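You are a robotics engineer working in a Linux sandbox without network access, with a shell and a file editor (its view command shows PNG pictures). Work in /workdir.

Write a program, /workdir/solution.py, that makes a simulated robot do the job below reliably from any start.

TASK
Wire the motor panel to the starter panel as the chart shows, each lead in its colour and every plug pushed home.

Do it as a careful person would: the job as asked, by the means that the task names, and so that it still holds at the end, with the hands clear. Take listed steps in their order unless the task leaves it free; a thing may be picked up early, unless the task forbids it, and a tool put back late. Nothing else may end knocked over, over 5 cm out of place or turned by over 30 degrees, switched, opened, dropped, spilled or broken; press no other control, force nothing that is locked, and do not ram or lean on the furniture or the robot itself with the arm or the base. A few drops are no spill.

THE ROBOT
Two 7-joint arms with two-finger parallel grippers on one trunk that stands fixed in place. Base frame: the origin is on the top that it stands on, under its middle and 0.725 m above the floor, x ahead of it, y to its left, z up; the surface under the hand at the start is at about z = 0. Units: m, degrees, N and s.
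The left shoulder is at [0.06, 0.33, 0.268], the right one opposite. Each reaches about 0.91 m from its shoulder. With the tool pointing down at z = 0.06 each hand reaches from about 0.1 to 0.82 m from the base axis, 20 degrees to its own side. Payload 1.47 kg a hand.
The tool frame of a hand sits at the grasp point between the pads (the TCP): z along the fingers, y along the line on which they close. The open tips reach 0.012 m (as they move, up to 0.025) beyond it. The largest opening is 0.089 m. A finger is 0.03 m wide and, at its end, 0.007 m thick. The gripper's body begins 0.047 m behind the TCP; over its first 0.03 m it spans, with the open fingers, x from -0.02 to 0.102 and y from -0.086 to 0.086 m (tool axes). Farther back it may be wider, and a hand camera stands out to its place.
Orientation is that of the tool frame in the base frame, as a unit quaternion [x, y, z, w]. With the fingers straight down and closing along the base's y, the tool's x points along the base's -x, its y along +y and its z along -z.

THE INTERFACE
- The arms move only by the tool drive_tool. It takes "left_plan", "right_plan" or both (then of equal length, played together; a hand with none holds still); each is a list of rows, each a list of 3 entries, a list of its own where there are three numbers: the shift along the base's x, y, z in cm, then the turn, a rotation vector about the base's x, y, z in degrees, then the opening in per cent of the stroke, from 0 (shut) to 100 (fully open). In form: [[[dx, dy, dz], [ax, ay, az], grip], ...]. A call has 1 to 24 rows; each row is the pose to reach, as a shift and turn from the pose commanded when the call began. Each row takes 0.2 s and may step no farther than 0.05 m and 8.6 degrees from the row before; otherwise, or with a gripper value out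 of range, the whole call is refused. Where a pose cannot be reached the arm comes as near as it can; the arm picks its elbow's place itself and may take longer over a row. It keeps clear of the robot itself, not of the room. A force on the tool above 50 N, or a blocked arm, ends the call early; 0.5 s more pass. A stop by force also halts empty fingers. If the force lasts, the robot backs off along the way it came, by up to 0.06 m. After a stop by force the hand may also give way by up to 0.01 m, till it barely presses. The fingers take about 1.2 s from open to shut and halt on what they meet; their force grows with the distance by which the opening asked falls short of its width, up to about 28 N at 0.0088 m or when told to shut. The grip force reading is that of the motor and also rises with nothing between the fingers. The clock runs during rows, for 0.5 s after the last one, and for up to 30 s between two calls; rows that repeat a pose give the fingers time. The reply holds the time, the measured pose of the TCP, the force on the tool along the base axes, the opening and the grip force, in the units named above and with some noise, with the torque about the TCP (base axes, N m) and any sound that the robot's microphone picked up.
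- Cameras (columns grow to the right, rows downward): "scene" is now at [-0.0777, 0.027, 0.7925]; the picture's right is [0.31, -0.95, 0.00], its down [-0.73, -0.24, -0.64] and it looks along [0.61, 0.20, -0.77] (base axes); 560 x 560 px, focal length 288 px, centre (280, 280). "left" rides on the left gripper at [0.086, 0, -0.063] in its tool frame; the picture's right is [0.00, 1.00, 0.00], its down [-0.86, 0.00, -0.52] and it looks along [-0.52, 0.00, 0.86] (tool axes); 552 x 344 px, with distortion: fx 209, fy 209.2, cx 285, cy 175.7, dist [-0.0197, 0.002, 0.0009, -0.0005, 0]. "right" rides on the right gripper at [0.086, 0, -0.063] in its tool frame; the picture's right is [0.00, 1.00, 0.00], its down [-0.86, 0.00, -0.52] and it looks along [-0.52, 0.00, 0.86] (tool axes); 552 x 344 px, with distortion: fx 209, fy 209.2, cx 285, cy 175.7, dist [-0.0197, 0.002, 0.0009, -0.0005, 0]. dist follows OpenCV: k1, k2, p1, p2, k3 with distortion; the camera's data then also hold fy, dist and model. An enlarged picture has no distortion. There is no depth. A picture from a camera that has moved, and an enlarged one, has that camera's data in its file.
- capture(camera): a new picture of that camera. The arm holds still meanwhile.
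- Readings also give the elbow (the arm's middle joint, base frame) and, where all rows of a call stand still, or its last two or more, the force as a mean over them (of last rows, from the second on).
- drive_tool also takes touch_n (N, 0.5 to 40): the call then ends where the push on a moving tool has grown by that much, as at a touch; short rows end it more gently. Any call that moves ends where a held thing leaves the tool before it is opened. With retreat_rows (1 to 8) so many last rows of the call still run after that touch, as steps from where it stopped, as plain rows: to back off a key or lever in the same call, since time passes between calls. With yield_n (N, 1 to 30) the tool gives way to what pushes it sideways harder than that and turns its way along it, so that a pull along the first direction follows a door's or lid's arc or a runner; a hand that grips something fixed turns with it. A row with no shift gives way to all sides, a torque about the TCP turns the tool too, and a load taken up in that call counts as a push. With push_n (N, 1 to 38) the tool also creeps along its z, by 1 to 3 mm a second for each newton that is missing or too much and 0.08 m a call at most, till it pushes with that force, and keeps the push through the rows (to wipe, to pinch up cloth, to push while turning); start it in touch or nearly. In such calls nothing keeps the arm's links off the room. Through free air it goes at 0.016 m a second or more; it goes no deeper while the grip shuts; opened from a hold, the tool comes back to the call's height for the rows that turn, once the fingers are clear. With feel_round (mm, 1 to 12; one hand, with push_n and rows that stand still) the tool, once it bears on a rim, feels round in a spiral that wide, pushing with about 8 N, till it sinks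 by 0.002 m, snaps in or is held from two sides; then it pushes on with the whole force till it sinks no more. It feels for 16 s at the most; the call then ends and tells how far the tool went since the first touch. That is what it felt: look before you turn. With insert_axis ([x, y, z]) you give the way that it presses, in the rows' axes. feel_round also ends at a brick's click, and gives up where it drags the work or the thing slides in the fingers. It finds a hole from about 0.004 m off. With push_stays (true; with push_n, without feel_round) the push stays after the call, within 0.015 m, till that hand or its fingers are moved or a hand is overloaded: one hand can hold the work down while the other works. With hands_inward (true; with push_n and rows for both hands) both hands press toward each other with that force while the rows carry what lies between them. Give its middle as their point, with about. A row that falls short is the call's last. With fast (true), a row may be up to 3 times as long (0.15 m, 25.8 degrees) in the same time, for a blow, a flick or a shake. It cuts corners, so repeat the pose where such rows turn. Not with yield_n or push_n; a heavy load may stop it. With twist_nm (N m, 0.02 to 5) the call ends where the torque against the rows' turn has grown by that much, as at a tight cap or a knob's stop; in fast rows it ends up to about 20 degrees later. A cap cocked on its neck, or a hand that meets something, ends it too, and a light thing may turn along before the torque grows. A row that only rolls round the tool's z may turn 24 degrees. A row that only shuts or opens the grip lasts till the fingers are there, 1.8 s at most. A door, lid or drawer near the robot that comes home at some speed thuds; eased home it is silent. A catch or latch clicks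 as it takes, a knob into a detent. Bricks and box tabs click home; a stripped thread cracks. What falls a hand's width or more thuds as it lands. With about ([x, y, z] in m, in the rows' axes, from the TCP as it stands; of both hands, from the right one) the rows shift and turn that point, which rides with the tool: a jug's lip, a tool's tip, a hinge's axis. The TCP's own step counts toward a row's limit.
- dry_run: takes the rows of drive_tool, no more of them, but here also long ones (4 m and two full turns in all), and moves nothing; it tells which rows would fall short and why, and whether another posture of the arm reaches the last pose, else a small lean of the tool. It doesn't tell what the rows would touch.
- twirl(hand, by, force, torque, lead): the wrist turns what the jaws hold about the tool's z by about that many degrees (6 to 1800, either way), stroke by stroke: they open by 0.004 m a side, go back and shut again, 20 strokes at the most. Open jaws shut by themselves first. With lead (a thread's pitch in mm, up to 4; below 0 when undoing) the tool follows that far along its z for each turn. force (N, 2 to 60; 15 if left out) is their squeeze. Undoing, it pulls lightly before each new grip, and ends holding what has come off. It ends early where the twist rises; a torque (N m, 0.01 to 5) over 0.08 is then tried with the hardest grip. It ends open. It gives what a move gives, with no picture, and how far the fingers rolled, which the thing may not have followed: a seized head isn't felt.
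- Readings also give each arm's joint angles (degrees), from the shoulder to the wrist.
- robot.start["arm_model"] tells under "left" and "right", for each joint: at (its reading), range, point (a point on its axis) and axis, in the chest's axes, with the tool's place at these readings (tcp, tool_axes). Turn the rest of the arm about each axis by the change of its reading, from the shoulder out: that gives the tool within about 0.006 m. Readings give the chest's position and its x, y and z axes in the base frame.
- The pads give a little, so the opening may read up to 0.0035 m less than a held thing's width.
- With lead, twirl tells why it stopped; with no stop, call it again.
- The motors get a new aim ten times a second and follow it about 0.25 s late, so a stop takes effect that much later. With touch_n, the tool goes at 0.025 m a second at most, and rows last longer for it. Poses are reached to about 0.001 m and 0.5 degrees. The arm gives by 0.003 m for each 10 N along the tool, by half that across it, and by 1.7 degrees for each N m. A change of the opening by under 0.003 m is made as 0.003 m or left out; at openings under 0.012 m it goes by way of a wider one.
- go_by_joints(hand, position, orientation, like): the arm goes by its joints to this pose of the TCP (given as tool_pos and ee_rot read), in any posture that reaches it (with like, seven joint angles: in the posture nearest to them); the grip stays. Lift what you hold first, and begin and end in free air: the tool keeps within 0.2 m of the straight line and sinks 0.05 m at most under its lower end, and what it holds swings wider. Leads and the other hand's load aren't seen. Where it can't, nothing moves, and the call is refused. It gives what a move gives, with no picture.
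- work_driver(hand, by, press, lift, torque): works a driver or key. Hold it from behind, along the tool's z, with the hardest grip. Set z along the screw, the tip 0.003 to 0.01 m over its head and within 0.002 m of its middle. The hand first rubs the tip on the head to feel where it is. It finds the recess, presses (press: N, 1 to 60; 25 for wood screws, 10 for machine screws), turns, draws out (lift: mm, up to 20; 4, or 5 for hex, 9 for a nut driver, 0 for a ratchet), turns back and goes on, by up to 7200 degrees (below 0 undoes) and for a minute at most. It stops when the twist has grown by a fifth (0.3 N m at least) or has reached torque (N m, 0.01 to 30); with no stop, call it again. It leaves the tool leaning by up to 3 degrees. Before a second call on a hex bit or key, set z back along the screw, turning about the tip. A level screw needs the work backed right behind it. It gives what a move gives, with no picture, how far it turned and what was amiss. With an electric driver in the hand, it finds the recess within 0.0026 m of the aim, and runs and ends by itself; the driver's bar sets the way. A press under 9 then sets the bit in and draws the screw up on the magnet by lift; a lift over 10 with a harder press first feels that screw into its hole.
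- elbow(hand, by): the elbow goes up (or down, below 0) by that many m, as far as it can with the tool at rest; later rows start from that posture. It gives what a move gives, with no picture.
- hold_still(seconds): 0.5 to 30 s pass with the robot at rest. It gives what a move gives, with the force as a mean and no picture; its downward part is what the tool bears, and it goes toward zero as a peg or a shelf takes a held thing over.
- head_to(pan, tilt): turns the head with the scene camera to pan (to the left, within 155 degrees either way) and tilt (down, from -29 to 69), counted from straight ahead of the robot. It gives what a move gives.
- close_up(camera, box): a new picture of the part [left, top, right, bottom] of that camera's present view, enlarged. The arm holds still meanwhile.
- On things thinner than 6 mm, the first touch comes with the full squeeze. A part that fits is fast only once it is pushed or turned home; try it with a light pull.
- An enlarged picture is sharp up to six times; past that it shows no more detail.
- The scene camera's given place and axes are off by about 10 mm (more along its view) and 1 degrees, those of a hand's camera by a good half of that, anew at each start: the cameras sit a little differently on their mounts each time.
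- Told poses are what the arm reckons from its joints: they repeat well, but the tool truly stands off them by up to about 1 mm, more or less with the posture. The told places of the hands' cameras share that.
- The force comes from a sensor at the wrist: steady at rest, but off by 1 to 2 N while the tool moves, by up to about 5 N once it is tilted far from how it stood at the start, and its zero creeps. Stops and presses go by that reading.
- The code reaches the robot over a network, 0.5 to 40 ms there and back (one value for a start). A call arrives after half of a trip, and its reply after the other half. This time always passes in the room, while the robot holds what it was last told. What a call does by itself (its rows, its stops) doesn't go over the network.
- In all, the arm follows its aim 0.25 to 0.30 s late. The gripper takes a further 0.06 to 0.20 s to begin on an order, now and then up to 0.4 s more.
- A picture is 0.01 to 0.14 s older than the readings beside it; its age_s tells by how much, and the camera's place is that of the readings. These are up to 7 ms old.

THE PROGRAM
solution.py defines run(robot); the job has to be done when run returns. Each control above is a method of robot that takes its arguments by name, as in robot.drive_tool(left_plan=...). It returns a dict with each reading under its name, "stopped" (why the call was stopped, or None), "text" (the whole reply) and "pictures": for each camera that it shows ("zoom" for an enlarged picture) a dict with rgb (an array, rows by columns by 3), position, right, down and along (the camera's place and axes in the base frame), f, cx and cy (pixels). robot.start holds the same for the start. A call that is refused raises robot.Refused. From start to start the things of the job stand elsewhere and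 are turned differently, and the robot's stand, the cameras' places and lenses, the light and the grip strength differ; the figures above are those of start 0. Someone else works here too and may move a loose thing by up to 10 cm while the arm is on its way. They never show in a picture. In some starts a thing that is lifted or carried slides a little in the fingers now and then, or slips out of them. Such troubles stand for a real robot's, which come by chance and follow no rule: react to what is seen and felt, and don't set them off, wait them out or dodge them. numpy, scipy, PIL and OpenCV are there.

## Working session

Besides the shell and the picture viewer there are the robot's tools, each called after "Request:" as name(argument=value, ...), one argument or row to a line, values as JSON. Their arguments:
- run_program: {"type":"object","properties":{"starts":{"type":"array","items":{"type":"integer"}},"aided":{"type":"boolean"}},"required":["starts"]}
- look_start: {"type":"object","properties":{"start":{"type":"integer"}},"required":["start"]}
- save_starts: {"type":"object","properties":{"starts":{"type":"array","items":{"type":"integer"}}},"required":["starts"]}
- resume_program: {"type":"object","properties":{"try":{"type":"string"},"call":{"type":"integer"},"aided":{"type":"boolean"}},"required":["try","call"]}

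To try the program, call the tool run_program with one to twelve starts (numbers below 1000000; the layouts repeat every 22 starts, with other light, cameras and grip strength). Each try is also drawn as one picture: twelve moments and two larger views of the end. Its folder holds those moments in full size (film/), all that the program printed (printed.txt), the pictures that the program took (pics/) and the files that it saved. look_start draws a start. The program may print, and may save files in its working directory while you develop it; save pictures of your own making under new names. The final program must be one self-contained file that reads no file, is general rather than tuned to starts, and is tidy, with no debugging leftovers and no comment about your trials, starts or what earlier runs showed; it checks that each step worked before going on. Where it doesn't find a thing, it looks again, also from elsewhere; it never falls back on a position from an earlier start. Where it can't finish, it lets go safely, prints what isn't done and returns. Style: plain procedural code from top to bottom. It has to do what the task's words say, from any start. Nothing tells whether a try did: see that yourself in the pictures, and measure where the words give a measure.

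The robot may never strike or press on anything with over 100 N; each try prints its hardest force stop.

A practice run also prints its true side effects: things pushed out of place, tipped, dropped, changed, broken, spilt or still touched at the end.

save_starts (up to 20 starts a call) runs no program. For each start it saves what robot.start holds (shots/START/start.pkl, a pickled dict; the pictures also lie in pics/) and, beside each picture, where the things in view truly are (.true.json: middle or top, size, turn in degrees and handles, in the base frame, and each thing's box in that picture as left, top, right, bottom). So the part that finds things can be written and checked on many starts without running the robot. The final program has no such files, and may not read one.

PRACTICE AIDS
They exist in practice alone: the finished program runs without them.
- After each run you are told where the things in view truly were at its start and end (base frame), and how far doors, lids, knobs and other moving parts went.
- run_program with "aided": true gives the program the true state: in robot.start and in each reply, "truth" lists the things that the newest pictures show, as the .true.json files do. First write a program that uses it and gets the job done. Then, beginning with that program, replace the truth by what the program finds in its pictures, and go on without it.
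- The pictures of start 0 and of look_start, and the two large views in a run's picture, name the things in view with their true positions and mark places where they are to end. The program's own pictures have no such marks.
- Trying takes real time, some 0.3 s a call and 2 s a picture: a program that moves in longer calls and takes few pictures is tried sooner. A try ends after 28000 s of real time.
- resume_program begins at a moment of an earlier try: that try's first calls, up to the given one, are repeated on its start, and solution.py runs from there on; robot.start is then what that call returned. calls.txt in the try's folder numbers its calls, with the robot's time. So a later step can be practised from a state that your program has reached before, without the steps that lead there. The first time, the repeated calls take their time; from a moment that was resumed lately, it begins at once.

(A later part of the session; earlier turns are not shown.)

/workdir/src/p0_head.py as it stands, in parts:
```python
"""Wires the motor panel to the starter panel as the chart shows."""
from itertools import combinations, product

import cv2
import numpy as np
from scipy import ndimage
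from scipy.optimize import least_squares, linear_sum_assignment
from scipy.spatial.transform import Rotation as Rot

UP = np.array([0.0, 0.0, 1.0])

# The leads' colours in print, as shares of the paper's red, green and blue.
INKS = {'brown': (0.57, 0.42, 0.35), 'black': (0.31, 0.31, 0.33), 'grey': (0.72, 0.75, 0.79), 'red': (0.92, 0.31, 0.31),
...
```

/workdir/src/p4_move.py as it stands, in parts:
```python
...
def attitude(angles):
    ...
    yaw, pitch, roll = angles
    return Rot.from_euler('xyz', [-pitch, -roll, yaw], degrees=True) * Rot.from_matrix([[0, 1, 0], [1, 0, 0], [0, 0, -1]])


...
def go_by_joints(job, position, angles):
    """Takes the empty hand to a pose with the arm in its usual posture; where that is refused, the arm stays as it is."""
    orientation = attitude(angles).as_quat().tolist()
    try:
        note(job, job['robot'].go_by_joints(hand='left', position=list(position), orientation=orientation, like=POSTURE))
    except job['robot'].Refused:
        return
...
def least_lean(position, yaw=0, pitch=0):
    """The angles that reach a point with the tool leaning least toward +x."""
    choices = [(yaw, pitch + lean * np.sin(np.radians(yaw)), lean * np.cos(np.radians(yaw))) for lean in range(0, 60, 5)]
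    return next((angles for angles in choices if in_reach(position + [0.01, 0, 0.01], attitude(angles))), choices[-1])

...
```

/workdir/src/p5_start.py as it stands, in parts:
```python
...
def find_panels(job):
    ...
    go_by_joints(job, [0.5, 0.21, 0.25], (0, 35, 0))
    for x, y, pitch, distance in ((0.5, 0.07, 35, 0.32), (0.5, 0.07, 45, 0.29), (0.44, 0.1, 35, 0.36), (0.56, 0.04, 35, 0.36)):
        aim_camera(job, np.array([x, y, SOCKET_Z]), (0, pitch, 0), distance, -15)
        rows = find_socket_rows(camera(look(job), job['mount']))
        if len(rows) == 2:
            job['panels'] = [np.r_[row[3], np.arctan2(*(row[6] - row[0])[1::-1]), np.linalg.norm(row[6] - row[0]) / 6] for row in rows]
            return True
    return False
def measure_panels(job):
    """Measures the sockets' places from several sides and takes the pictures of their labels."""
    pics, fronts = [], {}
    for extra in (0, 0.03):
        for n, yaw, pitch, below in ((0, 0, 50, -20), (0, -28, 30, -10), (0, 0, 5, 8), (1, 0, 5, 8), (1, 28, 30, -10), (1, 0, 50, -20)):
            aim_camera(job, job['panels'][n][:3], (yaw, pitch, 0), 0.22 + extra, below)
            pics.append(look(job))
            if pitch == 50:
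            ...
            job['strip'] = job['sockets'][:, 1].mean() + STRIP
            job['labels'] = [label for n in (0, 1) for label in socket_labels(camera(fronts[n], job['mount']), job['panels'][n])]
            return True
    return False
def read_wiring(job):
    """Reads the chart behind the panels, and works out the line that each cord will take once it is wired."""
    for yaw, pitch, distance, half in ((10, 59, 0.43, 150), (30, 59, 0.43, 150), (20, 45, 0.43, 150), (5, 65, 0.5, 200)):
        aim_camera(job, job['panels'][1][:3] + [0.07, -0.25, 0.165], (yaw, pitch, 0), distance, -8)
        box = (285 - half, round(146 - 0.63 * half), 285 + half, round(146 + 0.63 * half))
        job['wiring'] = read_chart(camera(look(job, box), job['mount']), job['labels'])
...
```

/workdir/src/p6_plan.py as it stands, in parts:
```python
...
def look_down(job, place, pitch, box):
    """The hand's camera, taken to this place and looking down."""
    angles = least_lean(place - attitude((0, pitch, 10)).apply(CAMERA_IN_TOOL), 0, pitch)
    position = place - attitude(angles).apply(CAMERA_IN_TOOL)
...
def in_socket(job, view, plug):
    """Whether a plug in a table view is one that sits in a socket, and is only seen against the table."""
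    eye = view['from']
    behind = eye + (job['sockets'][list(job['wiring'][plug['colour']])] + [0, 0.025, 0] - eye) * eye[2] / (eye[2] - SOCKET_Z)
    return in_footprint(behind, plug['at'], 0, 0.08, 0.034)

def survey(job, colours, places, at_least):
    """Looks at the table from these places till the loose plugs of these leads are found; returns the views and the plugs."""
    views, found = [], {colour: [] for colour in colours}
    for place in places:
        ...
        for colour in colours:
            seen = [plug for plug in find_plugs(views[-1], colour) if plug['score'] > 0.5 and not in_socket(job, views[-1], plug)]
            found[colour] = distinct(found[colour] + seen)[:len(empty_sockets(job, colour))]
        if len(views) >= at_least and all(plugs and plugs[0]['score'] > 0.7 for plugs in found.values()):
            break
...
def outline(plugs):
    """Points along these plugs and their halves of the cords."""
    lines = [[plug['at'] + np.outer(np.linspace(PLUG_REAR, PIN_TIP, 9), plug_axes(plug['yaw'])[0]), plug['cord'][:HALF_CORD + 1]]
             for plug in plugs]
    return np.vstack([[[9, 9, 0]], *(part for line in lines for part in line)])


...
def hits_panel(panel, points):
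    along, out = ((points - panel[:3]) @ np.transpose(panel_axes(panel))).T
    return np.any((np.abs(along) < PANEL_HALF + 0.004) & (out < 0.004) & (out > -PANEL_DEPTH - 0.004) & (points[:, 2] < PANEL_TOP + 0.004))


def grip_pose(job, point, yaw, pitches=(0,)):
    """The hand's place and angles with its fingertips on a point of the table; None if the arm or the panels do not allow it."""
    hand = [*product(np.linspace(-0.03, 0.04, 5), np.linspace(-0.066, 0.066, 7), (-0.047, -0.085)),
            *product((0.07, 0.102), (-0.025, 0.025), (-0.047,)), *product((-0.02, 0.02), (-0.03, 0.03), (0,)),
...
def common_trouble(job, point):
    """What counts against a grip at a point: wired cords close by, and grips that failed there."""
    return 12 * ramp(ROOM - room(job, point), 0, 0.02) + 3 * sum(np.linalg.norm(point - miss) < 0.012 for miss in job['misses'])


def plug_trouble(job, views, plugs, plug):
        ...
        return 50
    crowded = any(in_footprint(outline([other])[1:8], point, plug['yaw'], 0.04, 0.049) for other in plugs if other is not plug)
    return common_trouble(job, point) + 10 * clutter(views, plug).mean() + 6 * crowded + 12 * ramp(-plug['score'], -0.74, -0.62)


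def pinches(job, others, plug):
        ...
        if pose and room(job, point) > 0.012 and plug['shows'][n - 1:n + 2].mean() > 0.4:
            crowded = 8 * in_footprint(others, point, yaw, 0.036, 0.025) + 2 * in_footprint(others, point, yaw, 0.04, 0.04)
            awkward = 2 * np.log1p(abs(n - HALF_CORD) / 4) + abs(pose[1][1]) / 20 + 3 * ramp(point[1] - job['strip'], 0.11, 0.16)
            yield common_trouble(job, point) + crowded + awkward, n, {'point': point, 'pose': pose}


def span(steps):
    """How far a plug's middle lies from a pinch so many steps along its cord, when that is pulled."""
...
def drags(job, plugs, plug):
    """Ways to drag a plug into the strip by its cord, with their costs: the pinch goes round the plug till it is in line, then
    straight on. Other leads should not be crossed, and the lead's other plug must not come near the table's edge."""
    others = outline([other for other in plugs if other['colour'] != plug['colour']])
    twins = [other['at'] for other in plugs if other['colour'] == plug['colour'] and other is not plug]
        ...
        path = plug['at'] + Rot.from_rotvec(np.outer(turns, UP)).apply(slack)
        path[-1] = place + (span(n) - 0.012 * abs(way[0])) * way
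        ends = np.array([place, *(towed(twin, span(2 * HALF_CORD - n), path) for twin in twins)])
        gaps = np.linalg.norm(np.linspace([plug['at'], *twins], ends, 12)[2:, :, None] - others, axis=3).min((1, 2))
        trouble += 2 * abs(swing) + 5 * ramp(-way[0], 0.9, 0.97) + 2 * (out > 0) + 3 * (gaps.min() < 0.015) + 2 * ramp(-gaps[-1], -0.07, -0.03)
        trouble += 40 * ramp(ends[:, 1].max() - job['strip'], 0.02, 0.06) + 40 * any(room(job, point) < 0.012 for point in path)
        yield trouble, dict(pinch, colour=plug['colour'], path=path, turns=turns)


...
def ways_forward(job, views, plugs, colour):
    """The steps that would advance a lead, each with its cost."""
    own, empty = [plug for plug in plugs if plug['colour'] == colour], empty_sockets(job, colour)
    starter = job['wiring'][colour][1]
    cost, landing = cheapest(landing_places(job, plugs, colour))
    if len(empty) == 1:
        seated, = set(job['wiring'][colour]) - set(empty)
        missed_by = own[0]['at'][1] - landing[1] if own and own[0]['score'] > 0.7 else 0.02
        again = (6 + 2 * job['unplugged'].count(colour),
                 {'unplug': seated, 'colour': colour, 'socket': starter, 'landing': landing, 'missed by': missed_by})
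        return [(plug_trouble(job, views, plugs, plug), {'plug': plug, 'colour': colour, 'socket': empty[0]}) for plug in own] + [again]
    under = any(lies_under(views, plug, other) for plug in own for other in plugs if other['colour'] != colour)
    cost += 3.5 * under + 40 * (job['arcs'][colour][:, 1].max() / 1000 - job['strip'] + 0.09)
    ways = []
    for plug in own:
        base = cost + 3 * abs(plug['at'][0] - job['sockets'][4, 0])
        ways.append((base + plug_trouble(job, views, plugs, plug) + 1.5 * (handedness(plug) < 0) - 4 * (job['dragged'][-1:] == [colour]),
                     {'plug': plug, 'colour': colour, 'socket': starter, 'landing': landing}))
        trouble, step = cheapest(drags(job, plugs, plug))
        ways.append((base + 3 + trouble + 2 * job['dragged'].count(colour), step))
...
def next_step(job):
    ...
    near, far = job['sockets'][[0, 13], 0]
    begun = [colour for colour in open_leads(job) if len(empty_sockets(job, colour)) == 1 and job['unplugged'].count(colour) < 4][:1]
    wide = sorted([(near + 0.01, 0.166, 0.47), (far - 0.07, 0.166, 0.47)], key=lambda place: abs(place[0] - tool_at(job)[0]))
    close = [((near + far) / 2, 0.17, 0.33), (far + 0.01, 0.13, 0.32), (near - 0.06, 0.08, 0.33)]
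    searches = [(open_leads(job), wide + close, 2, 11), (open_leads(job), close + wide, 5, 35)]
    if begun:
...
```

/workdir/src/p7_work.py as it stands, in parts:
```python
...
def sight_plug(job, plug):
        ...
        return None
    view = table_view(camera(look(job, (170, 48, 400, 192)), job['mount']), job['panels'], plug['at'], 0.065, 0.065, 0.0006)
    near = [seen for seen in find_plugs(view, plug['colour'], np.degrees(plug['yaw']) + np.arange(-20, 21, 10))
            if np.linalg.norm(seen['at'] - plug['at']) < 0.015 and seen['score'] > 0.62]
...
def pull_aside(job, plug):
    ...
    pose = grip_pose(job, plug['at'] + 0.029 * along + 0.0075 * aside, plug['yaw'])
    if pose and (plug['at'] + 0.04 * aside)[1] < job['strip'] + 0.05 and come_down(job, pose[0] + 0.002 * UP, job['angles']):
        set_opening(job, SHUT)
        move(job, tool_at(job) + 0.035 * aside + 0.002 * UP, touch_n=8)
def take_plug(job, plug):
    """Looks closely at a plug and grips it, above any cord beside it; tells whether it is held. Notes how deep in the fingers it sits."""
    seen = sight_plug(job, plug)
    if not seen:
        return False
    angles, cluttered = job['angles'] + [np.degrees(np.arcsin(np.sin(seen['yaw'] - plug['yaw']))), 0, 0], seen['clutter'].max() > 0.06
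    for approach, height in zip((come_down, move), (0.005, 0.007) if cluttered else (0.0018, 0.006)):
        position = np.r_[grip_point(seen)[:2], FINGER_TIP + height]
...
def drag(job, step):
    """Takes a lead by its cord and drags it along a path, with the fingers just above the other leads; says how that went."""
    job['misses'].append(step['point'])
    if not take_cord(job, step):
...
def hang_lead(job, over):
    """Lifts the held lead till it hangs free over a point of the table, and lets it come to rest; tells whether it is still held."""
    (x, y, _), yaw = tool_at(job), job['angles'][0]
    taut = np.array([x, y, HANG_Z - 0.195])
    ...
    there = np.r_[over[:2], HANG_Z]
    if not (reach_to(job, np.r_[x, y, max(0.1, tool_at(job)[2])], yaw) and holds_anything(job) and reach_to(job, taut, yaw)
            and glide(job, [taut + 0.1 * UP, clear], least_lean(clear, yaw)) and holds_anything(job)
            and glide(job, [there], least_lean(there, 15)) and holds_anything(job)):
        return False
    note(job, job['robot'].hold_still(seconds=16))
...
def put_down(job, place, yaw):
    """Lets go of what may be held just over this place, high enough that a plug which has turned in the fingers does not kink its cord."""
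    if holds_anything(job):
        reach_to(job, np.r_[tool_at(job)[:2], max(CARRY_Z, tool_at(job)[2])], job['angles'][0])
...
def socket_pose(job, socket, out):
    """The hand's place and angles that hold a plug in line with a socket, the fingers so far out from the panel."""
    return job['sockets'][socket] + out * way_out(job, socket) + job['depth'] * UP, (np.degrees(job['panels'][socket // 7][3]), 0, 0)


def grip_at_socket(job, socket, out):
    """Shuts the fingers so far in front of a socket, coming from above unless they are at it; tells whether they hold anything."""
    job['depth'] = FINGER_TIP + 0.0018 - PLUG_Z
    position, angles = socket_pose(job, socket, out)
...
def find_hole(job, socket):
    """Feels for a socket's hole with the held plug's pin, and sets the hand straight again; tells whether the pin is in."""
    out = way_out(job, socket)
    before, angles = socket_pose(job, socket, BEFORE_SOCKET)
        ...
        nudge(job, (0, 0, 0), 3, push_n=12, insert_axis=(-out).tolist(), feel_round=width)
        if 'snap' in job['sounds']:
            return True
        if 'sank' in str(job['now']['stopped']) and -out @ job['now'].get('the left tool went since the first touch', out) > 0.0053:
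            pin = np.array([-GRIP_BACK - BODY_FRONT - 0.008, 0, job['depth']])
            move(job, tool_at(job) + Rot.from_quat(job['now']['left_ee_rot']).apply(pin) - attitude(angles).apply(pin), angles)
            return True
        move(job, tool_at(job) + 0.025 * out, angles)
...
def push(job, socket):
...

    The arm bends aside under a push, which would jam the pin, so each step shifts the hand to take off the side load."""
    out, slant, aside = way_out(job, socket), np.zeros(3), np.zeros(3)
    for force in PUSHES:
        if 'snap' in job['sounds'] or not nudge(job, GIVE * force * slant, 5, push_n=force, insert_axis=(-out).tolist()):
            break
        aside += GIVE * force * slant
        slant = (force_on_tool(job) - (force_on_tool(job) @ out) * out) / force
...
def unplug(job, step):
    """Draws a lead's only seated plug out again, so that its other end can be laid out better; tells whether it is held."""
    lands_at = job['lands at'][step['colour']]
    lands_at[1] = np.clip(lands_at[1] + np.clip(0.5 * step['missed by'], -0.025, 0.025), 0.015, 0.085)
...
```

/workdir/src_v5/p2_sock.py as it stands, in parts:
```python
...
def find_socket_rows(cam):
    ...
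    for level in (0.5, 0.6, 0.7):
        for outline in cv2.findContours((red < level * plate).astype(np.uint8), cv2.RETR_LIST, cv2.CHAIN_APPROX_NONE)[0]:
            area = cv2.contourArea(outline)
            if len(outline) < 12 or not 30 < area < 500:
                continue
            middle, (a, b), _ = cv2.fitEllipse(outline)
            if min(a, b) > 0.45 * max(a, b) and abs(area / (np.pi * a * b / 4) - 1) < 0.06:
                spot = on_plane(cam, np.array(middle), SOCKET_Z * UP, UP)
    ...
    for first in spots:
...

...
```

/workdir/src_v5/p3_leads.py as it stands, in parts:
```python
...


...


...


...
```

```bash
cd /workdir; cat > tmp/tidy3.py <<'EOF'
exec(open('tmp/tidy1.py').read().split("P4, P5")[0])
P2, P3, PC, P4, P5, P6, P7 = ['src/' + n for n in 'p2_sock.py p3_leads.py p3z_chart.py p4_move.py p5_start.py p6_plan.py p7_work.py'.split()]
sub(P2, '''        for outline in cv2.findContours((red < level * plate).astype(np.uint8), cv2.RETR_LIST, cv2.CHAIN_APPROX_NONE)[0]:
            area = cv2.contourArea(outline)
            if len(outline) < 12 or not 30 < area < 500:
                continue
            middle, (a, b), _ = cv2.fitEllipse(outline)
''', '''        for rim in cv2.findContours(np.uint8(red < level * plate), cv2.RETR_LIST, cv2.CHAIN_APPROX_NONE)[0]:
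            area = cv2.contourArea(rim)
            if len(rim) < 12 or not 30 < area < 500:
                continue
            middle, (a, b), _ = cv2.fitEllipse(rim)
''')
sub(P2, '''    for first in spots:
        for last in spots:
            if abs(np.linalg.norm(last - first) - 6 * PITCH) < 0.025 and np.cross(last - first, cam['at'] - first)[2] > 0:
                row = np.linspace(first, last, 7)
                miss = np.linalg.norm(row[:, None] - spots, axis=2).min(1)
                if (miss < 0.004).sum() >= 6:
                    rows.append((np.minimum(miss, 0.01).sum(), row))
''', '''    for first, last in product(spots, spots):
        faces_camera = np.cross(last - first, cam['at'] - first)[2] > 0
        if faces_camera and abs(np.linalg.norm(last - first) - 6 * PITCH) < 0.025:
            row = np.linspace(first, last, 7)
            miss = np.linalg.norm(row[:, None] - spots, axis=2).min(1)
            if (miss < 0.004).sum() >= 6:
                rows.append((np.minimum(miss, 0.01).sum(), row))
''')
sub(P2, '''    patch, seen = sample(cam, grid(guess - half * step * (along + UP), step * along, step * UP, 2 * half + 1, 2 * half + 1))
''', '''    corner = guess - half * step * (along + UP)
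    patch, seen = sample(cam, grid(corner, step * along, step * UP, 2 * half + 1, 2 * half + 1))
''')
sub(P2, "def socket_pixel(cam, guess, along, out):", "def socket_pixel(cam, guess, along):")
sub(P2, "socket_pixel(cam, guess, along, out)", "socket_pixel(cam, guess, along)")
sub(P2, '''    """Fits the hand camera's mount and both panels to the sockets seen from several sides."""
''', '''    """Fits the hand camera's mount and both panels to the sockets seen from several sides.

    Also returns how many sockets were seen, and the fit's median miss in pixels."""
''')
sub(P3, '''    """The level plane round a point seen from straight above, with a map of each lead colour; columns run along +x, rows along -y."""
''', '''    """The level plane round a point seen from straight above, with a map of each lead colour.

    Its columns run along +x and its rows along -y. Colours are judged against the bare table round them."""
''')
sub(P3, '''    points = grid(corner, np.array([step, 0, 0]), np.array([0, -step, 0]), int(2 * half_x / step), int(2 * half_y / step))
''', '''    width, height = int(2 * half_x / step), int(2 * half_y / step)
    points = grid(corner, np.array([step, 0, 0]), np.array([0, -step, 0]), width, height)
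''')
sub(P3, '''    return {'corner': corner, 'step': step, 'from': cam['at'], 'rgb': rgb, 'light': tint.mean(2) * seen, 'seen': seen, 'maps': maps,
            'solid': np.minimum(solid, 1)}
''', '''    return {'corner': corner, 'step': step, 'from': cam['at'], 'seen': seen,
            'light': tint.mean(2) * seen, 'maps': maps, 'solid': np.minimum(solid, 1)}
''')
sub(P3, '''    return cv2.remap(image.astype(np.float32, copy=False), pixels.reshape(-1, 1, 2), None, cv2.INTER_LINEAR).reshape(pixels.shape[:-1])
''', '''    values = cv2.remap(image.astype(np.float32, copy=False), pixels.reshape(-1, 1, 2), None, cv2.INTER_LINEAR)
    return values.reshape(pixels.shape[:-1])
''')
sub(P3, '''    square = np.array([(a * u, b * v) for u, v in ((1, 0.68), (0.68, 1)) for a in (-1, 1) for b in (-1, 1)]) * PLUG_WIDTH / 2
''', '''    corners = [(a * u, b * v) for u, v in ((1, 0.68), (0.68, 1)) for a in (-1, 1) for b in (-1, 1)]
    square = np.array(corners) * PLUG_WIDTH / 2
''')
sub(P3, '''    rays = [rear - np.outer([0.018, 0.024, 0.03], plug_axes(plug['yaw'] + turn)[0]) for turn in np.linspace(-0.5, 0.5, 17)]
''', '''    rays = [rear - np.outer([0.018, 0.024, 0.03], plug_axes(plug['yaw'] + turn)[0])
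            for turn in np.linspace(-0.5, 0.5, 17)]
''')
sub(P3, '''        if not any((np.abs(plug_axes(other['yaw']) @ (plug['at'] - other['at'])) < [0.04, 0.011]).all() for other in kept):
''', '''        offsets = [np.abs(plug_axes(other['yaw']) @ (plug['at'] - other['at'])) for other in kept]
        if not any((offset < [0.04, 0.011]).all() for offset in offsets):
''')
sub(P3, '''    """Points along a plug's cord to a little beyond its middle, the cord's heading at each, and how clearly it shows there."""
''', '''    """Points along a plug's cord to a little beyond its middle, with its heading and how clearly it shows at each."""
''')
sub(P3, '''        merit = (merit[:, None] - 2 * turns ** 2).ravel() + views_at(views, ridges, np.array([ahead, ahead - step / 2])).mean(0)
''', '''        shows = views_at(views, ridges, np.array([ahead, ahead - step / 2])).mean(0)
        merit = (merit[:, None] - 2 * turns ** 2).ravel() + shows
''')
sub(P3, '''    below, above = (views_at(views, [view['maps'][each['colour']] for view in views], crossing) for each in (plug, other))
''', '''    below, above = (views_at(views, [view['maps'][each['colour']] for view in views], crossing)
                    for each in (plug, other))
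''')
sub(PC, '''    shape = cv2.GaussianBlur(cv2.resize(dark[top:top + height, left:left + width], (40, 24), interpolation=cv2.INTER_AREA), (0, 0), 1.2)
''', '''    shape = cv2.resize(dark[top:top + height, left:left + width], (40, 24), interpolation=cv2.INTER_AREA)
    shape = cv2.GaussianBlur(shape, (0, 0), 1.2)
''')
sub(PC, '''    likeness = np.array([glyph(row[:, left:left + 132]) for row in np.split(sheet, 7) for left in (60, 608)]) @ np.transpose(labels)
''', '''    entries = [glyph(row[:, left:left + 132]) for row in np.split(sheet, 7) for left in (60, 608)]
    likeness = np.array(entries) @ np.transpose(labels)
''')
sub(PC, '''        for outline in cv2.findContours(mask, cv2.RETR_LIST, cv2.CHAIN_APPROX_NONE)[0]:
            thick, long = sorted(cv2.minAreaRect(outline)[1])
            if long > 60 and 7 < long / max(thick, 1) < 20 and cv2.contourArea(outline) > 0.75 * thick * long:
                points = outline[:, 0].astype(np.float32)
''', '''        for rim in cv2.findContours(mask, cv2.RETR_LIST, cv2.CHAIN_APPROX_NONE)[0]:
            thick, long = sorted(cv2.minAreaRect(rim)[1])
            if long > 60 and 7 < long / max(thick, 1) < 20 and cv2.contourArea(rim) > 0.75 * thick * long:
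                points = rim[:, 0].astype(np.float32)
''')
sub(P4, '''    return Rot.from_euler('xyz', [-pitch, -roll, yaw], degrees=True) * Rot.from_matrix([[0, 1, 0], [1, 0, 0], [0, 0, -1]])
''', '''    upright = Rot.from_matrix([[0, 1, 0], [1, 0, 0], [0, 0, -1]])
    return Rot.from_euler('xyz', [-pitch, -roll, yaw], degrees=True) * upright
''')
sub(P4, '''    """Takes the empty hand to a pose with the arm in its usual posture; where that is refused, the arm stays as it is."""
    orientation = attitude(angles).as_quat().tolist()
    try:
        note(job, job['robot'].go_by_joints(hand='left', position=list(position), orientation=orientation, like=POSTURE))
''', '''    """Takes the empty hand to a pose with the arm in its usual posture, unless that is refused."""
    try:
        note(job, job['robot'].go_by_joints(hand='left', position=list(position),
                                            orientation=attitude(angles).as_quat().tolist(), like=POSTURE))
''')
sub(P4, '''    choices = [(yaw, pitch + lean * np.sin(np.radians(yaw)), lean * np.cos(np.radians(yaw))) for lean in range(0, 60, 5)]
''', '''    turn = np.radians(yaw)
    choices = [(yaw, pitch + lean * np.sin(turn), lean * np.cos(turn)) for lean in range(0, 60, 5)]
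''')
sub(P5, '''    for x, y, pitch, distance in ((0.5, 0.07, 35, 0.32), (0.5, 0.07, 45, 0.29), (0.44, 0.1, 35, 0.36), (0.56, 0.04, 35, 0.36)):
''', '''    for x, y, pitch, distance in ((0.5, 0.07, 35, 0.32), (0.5, 0.07, 45, 0.29),
                                  (0.44, 0.1, 35, 0.36), (0.56, 0.04, 35, 0.36)):
''')
sub(P5, '''            job['panels'] = [np.r_[row[3], np.arctan2(*(row[6] - row[0])[1::-1]), np.linalg.norm(row[6] - row[0]) / 6] for row in rows]
''', '''            spans = [row[6] - row[0] for row in rows]
            job['panels'] = [np.r_[row[3], np.arctan2(span[1], span[0]), np.linalg.norm(span) / 6]
                             for row, span in zip(rows, spans)]
''')
sub(P5, '''    """Measures the sockets' places from several sides and takes the pictures of their labels."""
''', '''    """Measures the sockets' places from several sides and notes their labels; tells whether the sights agree."""
''')
sub(P5, '''        for n, yaw, pitch, below in ((0, 0, 50, -20), (0, -28, 30, -10), (0, 0, 5, 8), (1, 0, 5, 8), (1, 28, 30, -10), (1, 0, 50, -20)):
''', '''        for n, yaw, pitch, below in ((0, 0, 50, -20), (0, -28, 30, -10), (0, 0, 5, 8),
                                     (1, 0, 5, 8), (1, 28, 30, -10), (1, 0, 50, -20)):
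''')
sub(P5, '''            job['labels'] = [label for n in (0, 1) for label in socket_labels(camera(fronts[n], job['mount']), job['panels'][n])]
''', '''            job['labels'] = [label for n, panel in enumerate(job['panels'])
                             for label in socket_labels(camera(fronts[n], job['mount']), panel)]
''')
sub(P5, '''    for yaw, pitch, distance, half in ((10, 59, 0.43, 150), (30, 59, 0.43, 150), (20, 45, 0.43, 150), (5, 65, 0.5, 200)):
''', '''    for yaw, pitch, distance, half in ((10, 59, 0.43, 150), (30, 59, 0.43, 150),
                                       (20, 45, 0.43, 150), (5, 65, 0.5, 200)):
''')
sub(P6, '''    eye = view['from']
    behind = eye + (job['sockets'][list(job['wiring'][plug['colour']])] + [0, 0.025, 0] - eye) * eye[2] / (eye[2] - SOCKET_Z)
''', '''    eye, seated = view['from'], job['sockets'][list(job['wiring'][plug['colour']])] + [0, 0.025, 0]
    behind = eye + (seated - eye) * eye[2] / (eye[2] - SOCKET_Z)
''')
sub(P6, '''    """Looks at the table from these places till the loose plugs of these leads are found; returns the views and the plugs."""
''', '''    """Looks at the table from these places till loose plugs of these leads are found; returns the views and plugs."""
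''')
sub(P6, '''            seen = [plug for plug in find_plugs(views[-1], colour) if plug['score'] > 0.5 and not in_socket(job, views[-1], plug)]
''', '''            seen = [plug for plug in find_plugs(views[-1], colour)
                    if plug['score'] > 0.5 and not in_socket(job, views[-1], plug)]
''')
sub(P6, '''    lines = [[plug['at'] + np.outer(np.linspace(PLUG_REAR, PIN_TIP, 9), plug_axes(plug['yaw'])[0]), plug['cord'][:HALF_CORD + 1]]
             for plug in plugs]
    return np.vstack([[[9, 9, 0]], *(part for line in lines for part in line)])
''', '''    points = [FAR_AWAY]
    for plug in plugs:
        points.extend(plug['at'] + np.outer(np.linspace(PLUG_REAR, PIN_TIP, 9), plug_axes(plug['yaw'])[0]))
        points.extend(plug['cord'][:HALF_CORD + 1])
    return np.array(points)
''')
sub(P6, '''    """Points along these plugs and their halves of the cords."""
''', '''    """Points along these plugs and their halves of the cords, after one far point that keeps the list from being empty."""
''')
sub(P6, '''    """Points along these plugs and their halves of the cords, after one far point that keeps the list from being empty."""
''', '''    """Points along these plugs and their halves of the cords; a first point far away keeps it from being empty."""
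''')
sub('src/p0_head.py', "UP = np.array([0.0, 0.0, 1.0])\n", "UP = np.array([0.0, 0.0, 1.0])\nFAR_AWAY = np.array([9.0, 9.0, 0.0])\n")
sub(P6, '''    return np.any((np.abs(along) < PANEL_HALF + 0.004) & (out < 0.004) & (out > -PANEL_DEPTH - 0.004) & (points[:, 2] < PANEL_TOP + 0.004))
''', '''    outside = np.max([np.abs(along) - PANEL_HALF, out, -out - PANEL_DEPTH, points[:, 2] - PANEL_TOP], axis=0)
    return outside.min() < 0.004
''')
sub(P6, '''    """The hand's place and angles with its fingertips on a point of the table; None if the arm or the panels do not allow it."""
''', '''    """The hand's place and angles with its fingertips on a point of the table; None if it cannot get there."""
''')
sub(P6, '''    return 12 * ramp(ROOM - room(job, point), 0, 0.02) + 3 * sum(np.linalg.norm(point - miss) < 0.012 for miss in job['misses'])
''', '''    failures = sum(np.linalg.norm(point - miss) < 0.012 for miss in job['misses'])
    return 12 * ramp(ROOM - room(job, point), 0, 0.02) + 3 * failures
''')
sub(P6, '''    crowded = any(in_footprint(outline([other])[1:8], point, plug['yaw'], 0.04, 0.049) for other in plugs if other is not plug)
    return common_trouble(job, point) + 10 * clutter(views, plug).mean() + 6 * crowded + 12 * ramp(-plug['score'], -0.74, -0.62)
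''', '''    bodies = [outline([other])[1:8] for other in plugs if other is not plug]
    crowded = any(in_footprint(body, point, plug['yaw'], 0.04, 0.049) for body in bodies)
    doubt = ramp(-plug['score'], -0.74, -0.62)
    return common_trouble(job, point) + 10 * clutter(views, plug).mean() + 6 * crowded + 12 * doubt
''')
sub(P6, '''            crowded = 8 * in_footprint(others, point, yaw, 0.036, 0.025) + 2 * in_footprint(others, point, yaw, 0.04, 0.04)
            awkward = 2 * np.log1p(abs(n - HALF_CORD) / 4) + abs(pose[1][1]) / 20 + 3 * ramp(point[1] - job['strip'], 0.11, 0.16)
''', '''            crowded = 8 * in_footprint(others, point, yaw, 0.036, 0.025)
            crowded += 2 * in_footprint(others, point, yaw, 0.04, 0.04)
            awkward = 2 * np.log1p(abs(n - HALF_CORD) / 4) + abs(pose[1][1]) / 20
            awkward += 3 * ramp(point[1] - job['strip'], 0.11, 0.16)
''')
sub(P6, "def span(steps):", "def tow_length(steps):")
sub(P6, "(span(n) - 0.012", "(tow_length(n) - 0.012")
sub(P6, "span(2 * HALF_CORD - n)", "tow_length(2 * HALF_CORD - n)")
sub(P6, '''    """Ways to drag a plug into the strip by its cord, with their costs: the pinch goes round the plug till it is in line, then
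    straight on. Other leads should not be crossed, and the lead's other plug must not come near the table's edge."""
''', '''    """Ways to drag a plug into the strip by its cord, with their costs.

    The pinch goes round the plug till it is in line, then straight on. Other leads should not be crossed, and the
    lead's other plug must not come near the table's edge."""
''')
sub(P6, '''        trouble += 2 * abs(swing) + 5 * ramp(-way[0], 0.9, 0.97) + 2 * (out > 0) + 3 * (gaps.min() < 0.015) + 2 * ramp(-gaps[-1], -0.07, -0.03)
        trouble += 40 * ramp(ends[:, 1].max() - job['strip'], 0.02, 0.06) + 40 * any(room(job, point) < 0.012 for point in path)
        yield trouble, dict(pinch, colour=plug['colour'], path=path, turns=turns)
''', '''        awkward = 2 * abs(swing) + 5 * ramp(-way[0], 0.9, 0.97) + 2 * (out > 0)
        crowded = 3 * (gaps.min() < 0.015) + 2 * ramp(-gaps[-1], -0.07, -0.03)
        risky = ramp(ends[:, 1].max() - job['strip'], 0.02, 0.06) + any(room(job, point) < 0.012 for point in path)
        yield trouble + awkward + crowded + 40 * risky, dict(pinch, colour=plug['colour'], path=path, turns=turns)
''')
sub(P6, '''        again = (6 + 2 * job['unplugged'].count(colour),
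                 {'unplug': seated, 'colour': colour, 'socket': starter, 'landing': landing, 'missed by': missed_by})
        return [(plug_trouble(job, views, plugs, plug), {'plug': plug, 'colour': colour, 'socket': empty[0]}) for plug in own] + [again]
''', '''        ways = [(plug_trouble(job, views, plugs, plug), {'plug': plug, 'colour': colour, 'socket': empty[0]})
                for plug in own]
        again = {'unplug': seated, 'colour': colour, 'socket': starter, 'landing': landing, 'missed by': missed_by}
        return ways + [(6 + 2 * job['unplugged'].count(colour), again)]
''')
sub(P6, '''    cost += 3.5 * under + 40 * (job['arcs'][colour][:, 1].max() / 1000 - job['strip'] + 0.09)
    ways = []
''', '''    wide_arc = job['arcs'][colour][:, 1].max() / 1000 - job['strip'] + 0.09
    cost += 3.5 * under + 40 * wide_arc
    just_dragged, ways = job['dragged'][-1:] == [colour], []
''')
sub(P6, '''        ways.append((base + plug_trouble(job, views, plugs, plug) + 1.5 * (handedness(plug) < 0) - 4 * (job['dragged'][-1:] == [colour]),
                     {'plug': plug, 'colour': colour, 'socket': starter, 'landing': landing}))
''', '''        trouble = plug_trouble(job, views, plugs, plug) + 1.5 * (handedness(plug) < 0) - 4 * just_dragged
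        ways.append((base + trouble, {'plug': plug, 'colour': colour, 'socket': starter, 'landing': landing}))
''')
sub(P6, '''    """The steps that would advance a lead, each with its cost."""
''', '''    """The steps that would advance a lead, each with its cost.

    A loose lead is plugged into the starter panel, or first dragged clear. A lead with one plug in has its other
    plugged in, or is laid out anew if that one lies badly."""
''')
sub(P6, '''    begun = [colour for colour in open_leads(job) if len(empty_sockets(job, colour)) == 1 and job['unplugged'].count(colour) < 4][:1]
    wide = sorted([(near + 0.01, 0.166, 0.47), (far - 0.07, 0.166, 0.47)], key=lambda place: abs(place[0] - tool_at(job)[0]))
''', '''    begun = [colour for colour in open_leads(job)
             if len(empty_sockets(job, colour)) == 1 and job['unplugged'].count(colour) < 4][:1]
    wide = [(x, 0.166, 0.47) for x in sorted((near + 0.01, far - 0.07), key=lambda x: abs(x - tool_at(job)[0]))]
''')
sub(P6, '''    """The hand's camera, taken to this place and looking down."""
''', '''    """The hand's camera, taken to this place and looking down; an arm that has wound itself up is unwound first."""
''')
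sub(P7, '''    view = table_view(camera(look(job, (170, 48, 400, 192)), job['mount']), job['panels'], plug['at'], 0.065, 0.065, 0.0006)
''', '''    cam = camera(look(job, (170, 48, 400, 192)), job['mount'])
    view = table_view(cam, job['panels'], plug['at'], 0.065, 0.065, 0.0006)
''')
sub(P7, '''    if pose and (plug['at'] + 0.04 * aside)[1] < job['strip'] + 0.05 and come_down(job, pose[0] + 0.002 * UP, job['angles']):
''', '''    stays_on_table = (plug['at'] + 0.04 * aside)[1] < job['strip'] + 0.05
    if pose and stays_on_table and come_down(job, pose[0] + 0.002 * UP, job['angles']):
''')
sub(P7, '''    """Looks closely at a plug and grips it, above any cord beside it; tells whether it is held. Notes how deep in the fingers it sits."""
''', '''    """Grips a plug, above any cord beside it, and notes how deep it sits in the fingers; tells whether it is held."""
''')
sub(P7, '''    angles, cluttered = job['angles'] + [np.degrees(np.arcsin(np.sin(seen['yaw'] - plug['yaw']))), 0, 0], seen['clutter'].max() > 0.06
''', '''    angles = job['angles'] + [np.degrees(np.arcsin(np.sin(seen['yaw'] - plug['yaw']))), 0, 0]
    cluttered = seen['clutter'].max() > 0.06
''')
sub(P7, '''    """Takes a lead by its cord and drags it along a path, with the fingers just above the other leads; says how that went."""
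''', '''    """Drags a lead by its cord along a path, with the fingers just above the other leads; says how that went."""
''')
sub(P7, '''    """Lifts the held lead till it hangs free over a point of the table, and lets it come to rest; tells whether it is still held."""
''', '''    """Lifts the held lead till it hangs free and still over a point of the table; tells whether it is still held."""
''')
sub(P7, '''    if not (reach_to(job, np.r_[x, y, max(0.1, tool_at(job)[2])], yaw) and holds_anything(job) and reach_to(job, taut, yaw)
            and glide(job, [taut + 0.1 * UP, clear], least_lean(clear, yaw)) and holds_anything(job)
''', '''    if not (reach_to(job, np.r_[x, y, max(0.1, tool_at(job)[2])], yaw) and holds_anything(job)
            and reach_to(job, taut, yaw)
            and glide(job, [taut + 0.1 * UP, clear], least_lean(clear, yaw)) and holds_anything(job)
''')
sub(P7, '''    """Lets go of what may be held just over this place, high enough that a plug which has turned in the fingers does not kink its cord."""
''', '''    """Lets go of what may be held just over this place, high enough that a tilted plug does not kink its cord."""
''')
sub(P7, '''    return job['sockets'][socket] + out * way_out(job, socket) + job['depth'] * UP, (np.degrees(job['panels'][socket // 7][3]), 0, 0)
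''', '''    position = job['sockets'][socket] + out * way_out(job, socket) + job['depth'] * UP
    return position, (np.degrees(job['panels'][socket // 7][3]), 0, 0)
''')
sub(P7, '''    """Shuts the fingers so far in front of a socket, coming from above unless they are at it; tells whether they hold anything."""
''', '''    """Shuts the fingers so far in front of a socket; tells whether they hold anything."""
''')
sub(P7, '''    """Feels for a socket's hole with the held plug's pin, and sets the hand straight again; tells whether the pin is in."""
''', '''    """Feels for a socket's hole with the held plug's pin, then sets the hand straight; tells whether the pin is in."""
''')
sub(P7, '''        if 'sank' in str(job['now']['stopped']) and -out @ job['now'].get('the left tool went since the first touch', out) > 0.0053:
            pin = np.array([-GRIP_BACK - BODY_FRONT - 0.008, 0, job['depth']])
            move(job, tool_at(job) + Rot.from_quat(job['now']['left_ee_rot']).apply(pin) - attitude(angles).apply(pin), angles)
''', '''        sunk = -out @ job['now'].get('the left tool went since the first touch', out)
        if 'sank' in str(job['now']['stopped']) and sunk > 0.0053:
            pin = np.array([-GRIP_BACK - BODY_FRONT - 0.008, 0, job['depth']])
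            pin_at = tool_at(job) + Rot.from_quat(job['now']['left_ee_rot']).apply(pin)
            move(job, pin_at - attitude(angles).apply(pin), angles)
''')
sub(P7, '''    The arm bends aside under a push, which would jam the pin, so each step shifts the hand to take off the side load."""
''', '''    The arm bends aside under a push, which would jam the pin, so each step also takes off the side load."""
''')
sub(P7, '''        if 'snap' in job['sounds'] or not nudge(job, GIVE * force * slant, 5, push_n=force, insert_axis=(-out).tolist()):
            break
''', '''        if 'snap' in job['sounds']:
            break
        if not nudge(job, GIVE * force * slant, 5, push_n=force, insert_axis=(-out).tolist()):
            break
''')
sub(P7, '''    """Draws a lead's only seated plug out again, so that its other end can be laid out better; tells whether it is held."""
''', '''    """Draws a lead's only seated plug out again, so that the lead can be laid out better; tells whether it is held."""
''')
sub('src/p0_head.py', '''"""Wires the motor panel to the starter panel as the chart shows."""
''', '''"""Wires the motor panel to the starter panel as the chart shows.

The left hand measures the sockets, reads the chart and then wires one lead at a time: it takes a plug, lets the lead
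hang, lays its other end out on a free strip of table and plugs the first into the starter panel. The other end then
goes into the motor panel. A plug counts as home once it has been heard to snap.
"""
''')
EOF
python tmp/tidy3.py; grep -n '.\{121,\}' src/*.py | awk -F: '{l=$0; sub(/^[^:]*:[^:]*:/,"",l); if (length(l)>120) print}'; cat src/p*.py > solution.py; wc -l solution.py; python -c "import ast;ast.parse(open('solution.py').read())"; grep -n "log(\|trace\|keep(\|restore\|open(" solution.py
```

```text
1236 solution.py
231:    spread, light = np.ptp(ratio, axis=-1), np.log(ratio.mean(-1))
240:            'black': (1 - ramp(spread, 0.13, 0.22)) * ramp(2 * np.clip(np.log(blue / red), 0, 0.1) - light, 0.2, 0.5)}
255:    logs = np.log(cv2.GaussianBlur(rgb, (0, 0), 0.0005 / step) + 6)
267:        tint = logs - np.log(cv2.resize(ground, rgb.shape[1::-1], interpolation=cv2.INTER_LINEAR) + 6)
```

```bash
cd /workdir/tmp; cat > unused.py <<'EOF'
import ast
t = ast.parse(open('/workdir/solution.py').read())
loads = [n.id for n in ast.walk(t) if isinstance(n, ast.Name) and isinstance(n.ctx, ast.Load)]
tops = set()
for n in t.body:
    if isinstance(n, ast.FunctionDef): tops.add(n.name)
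    elif isinstance(n, ast.Assign): tops |= {x.id for x in ast.walk(n.targets[0]) if isinstance(x, ast.Name)}
    elif isinstance(n, (ast.Import, ast.ImportFrom)): tops |= {a.asname or a.name for a in n.names}
print('unused top', [x for x in tops if x not in loads])
import builtins
for f in [n for n in t.body if isinstance(n, ast.FunctionDef)]:
    st = {x.id for x in ast.walk(f) if isinstance(x, ast.Name) and isinstance(x.ctx, ast.Store)} | {x.arg for x in ast.walk(f) if isinstance(x, ast.arg)} | {x.name for x in ast.walk(f) if isinstance(x, ast.FunctionDef) and x is not f}
    ld = {x.id for x in ast.walk(f) if isinstance(x, ast.Name) and isinstance(x.ctx, ast.Load)}
    if st - ld - {'_'}: print(f.name, 'unused', st - ld - {'_'})
    if ld - st - tops - set(dir(builtins)): print(f.name, 'undefined', ld - st - tops - set(dir(builtins)))
    if st & tops: print(f.name, 'shadows', st & tops)
EOF
python unused.py
cat > equiv.py <<'EOF'
# same mock robot, old and new program: the driven rows must agree
import glob, io, contextlib
src = open('mock.py').read()
import sys
outs = []
for code in (''.join(open(f).read() for f in sorted(glob.glob('/workdir/src_v5/p*.py'))) + '\nlog=trace=keep=restore=lambda *a: None\n', open('/workdir/solution.py').read()):
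    calls = []
    m = src.replace("open('/workdir/solution.py').read()", 'CODE').replace("json.dumps([left_plan,right_plan,k])", "CALLS.append((np.round(np.hstack([np.hstack(r) for r in left_plan or right_plan]),5).tolist(),k))").replace("g['STEPS']=30", "g['STEPS']=g['MOST_STEPS']=25")
    with contextlib.redirect_stdout(io.StringIO()) as o:
        exec(m, {'CODE': code, 'CALLS': calls})
    outs.append(calls); print(len(calls), o.getvalue()[-500:].replace('\n', ' | '))
print('same', outs[0] == outs[1])
EOF
time python equiv.py 3 11; python equiv.py 2 7
```

```text
unused top ['run']
733 Not wired: brown, black, grey, red, yellow, green. | seated 2 285.5999999999994 | 38.10579204559326 | Not wired: brown, black, grey, red, yellow, green. | seated 2 272.59999999999945 | 34.121111154556274 | Not wired: brown, black, grey, red, yellow, green. | seated 2 229.79999999999967 | 38.3985538482666 | 
733 gripped | green: cord not gripped | green: dragged clear | green: plug not gripped | green: plug not gripped | black: dragged clear | brown: cord not gripped | brown: cord not gripped | brown: cord not gripped | green: cord not gripped | brown: plug not gripped | brown: cord not gripped | green: cord not gripped | black: cord not gripped | green: cord not gripped | green: dragged clear | green: plug not gripped | green: plug not gripped | green: plug not gripped | Not wired: brown, black, grey, red, yellow, green. | 34.66761326789856 | 
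same True
real	3m43.649s
user	3m40.403s
sys	0m0.340s
Traceback (most recent call last):
  File "/workdir/tmp/equiv.py", line 10, in <module>
    exec(m, {'CODE': code, 'CALLS': calls})
    ~~~~^^^^^^^^^^^^^^^^^^^^^^^^^^^^^^^^^^^
  File "<string>", line 7, in <module>
  File "/workdir/tmp/lib.py", line 33, in cal_of
    l=open(f'/workdir/runs/{run}/log.txt').read().split('\n'); l=[x for x in l if x.startswith('[')][0]
      ~~~~^^^^^^^^^^^^^^^^^^^^^^^^^^^^^^^^
FileNotFoundError: [Errno 2] No such file or directory: '/workdir/runs/015_start7/log.txt'
```

```bash
cd /workdir/tmp; sed -n 1,40p lib.py | cut -c1-200; cat > startup.py <<'EOF'
import lib, sys
from lib import pics_of
import numpy as np
for run in sys.argv[1:]:
    g = {}; exec(open('/workdir/solution.py').read(), g)
    P = iter(pics_of(run))
    g['look'] = lambda job, box=None: next(P)
    g['aim_camera'] = g['go_by_joints'] = lambda *a: True
    job = {'mount': np.zeros(6)}
    print(run, g['find_panels'](job), g['measure_panels'](job), g['read_wiring'](job), job['wiring'], job['sockets'][[0, 13]].round(4).tolist())
    print('   ', open(f'/workdir/runs/{run}/log.txt').read().split('\n[')[1][:90], job['mount'][:3])
EOF
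python startup.py 026_start28 026_start45
```

```text
import glob, json, os, cv2, numpy as np
np.set_printoptions(precision=4,suppress=True,linewidth=170)
exec(''.join(open(f).read() for f in sorted(glob.glob('/workdir/src/p*.py'))))
def loadf(f):
    c=json.load(open(f[:-4]+'.json')); c['rgb']=cv2.imread(f)[:,:,::-1].copy(); return c
def num(f): return int(os.path.basename(f).split('_')[0])
def picfiles(run): return [f for f in sorted(glob.glob(f'/workdir/runs/{run}/pics/*.png'),key=num) if num(f)>0]
def pics_of(run): return [loadf(f) for f in picfiles(run)]
def save(im,name='a'): cv2.imwrite(f'/workdir/tmp/{name}.png',np.clip(im,0,255).astype(np.uint8)[...,::-1] if im.ndim==3 else np.clip(im,0,255).astype(np.uint8))
def tile(ims,cols):
    h=max(i.shape[0] for i in ims); w=max(i.shape[1] for i in ims)
    out=np.zeros((h*((len(ims)+cols-1)//cols),w*cols,3),np.float32)
    for k,i in enumerate(ims):
        if i.ndim==2: i=np.dstack([i]*3)
        out[k//cols*h:k//cols*h+i.shape[0],k%cols*w:k%cols*w+i.shape[1]]=i
    return out
PAINT={'red':(255,0,0),'brown':(150,80,20),'yellow':(255,255,0),'green':(0,200,0),'blue':(0,80,255),'grey':(255,255,255),'black':(255,0,255)}
def paint(v):
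    im=np.zeros(v['rgb'].shape,np.float32)+40*v['seen'][...,None]
    for c,m in v['maps'].items(): im+=m[...,None]*np.array(PAINT[c])
    return im
def px(v,p): return (int(round((p[0]-v['corner'][0])/v['step'])),int(round((v['corner'][1]-p[1])/v['step'])))
def drawplug(im,v,p):
    a,_=plug_axes(p['yaw']); cv2.arrowedLine(im,px(v,p['at']-0.029*a),px(v,p['at']+0.029*a),(0,255,255),1,tipLength=.15)
    cv2.putText(im,'%s %.2f'%(p['colour'][:3],p['score']),px(v,p['at']+0.04*a-[0.015,0,0]),0,0.33,(0,255,255),1)
def truth(s):
    th={}
    for c in ['scene','left','right']:
        for t in json.load(open(f'/workdir/shots/{s%22}/pics/000_{c}.true.json'))['things']:
            if 'plug' in t['name']: th[(t['name'],tuple(t['centre']))]=t
    return list(th.values())
def cal_of(run):
    l=open(f'/workdir/runs/{run}/log.txt').read().split('\n'); l=[x for x in l if x.startswith('[')][0]
    i=l.index('] [['); j=l.index(']] ')
    return np.array(eval(l[:i+1])),[np.array(p) for p in eval(l[i+2:j+2])]
026_start28 True True True {'brown': (6, 13), 'black': (5, 12), 'grey': (4, 11), 'red': (2, 10), 'yellow': (1, 9), 'blue': (3, 8), 'green': (0, 7)} [[0.266, 0.0749, 0.0499], [0.7345, 0.0745, 0.0499]]
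    -0.003580517886023481, -0.00623337905704302, -0.004586244154167611, 0.006306647186223654,  [-0.0036 -0.0062 -0.0046]
026_start45 True True True {'brown': (6, 13), 'black': (5, 12), 'grey': (4, 11), 'red': (2, 10), 'yellow': (1, 9), 'blue': (3, 8), 'green': (0, 7)} [[0.267, 0.0745, 0.0498], [0.7355, 0.075, 0.0498]]
    -0.0032164374926619533, 0.007717984937817881, -0.0035672450992353753, -0.00144565974458805 [-0.0032  0.0077 -0.0036]
```

```bash
cd /workdir; cp -r src src_v6; cp solution.py solution_v6.py; printf '#!/bin/bash\ncd /workdir; cat src/p*.py > solution.py; python tmp/unused.py; wc -l solution.py\n' > build.sh; ./build.sh
```

```text
unused top ['run']
1236 solution.py
```

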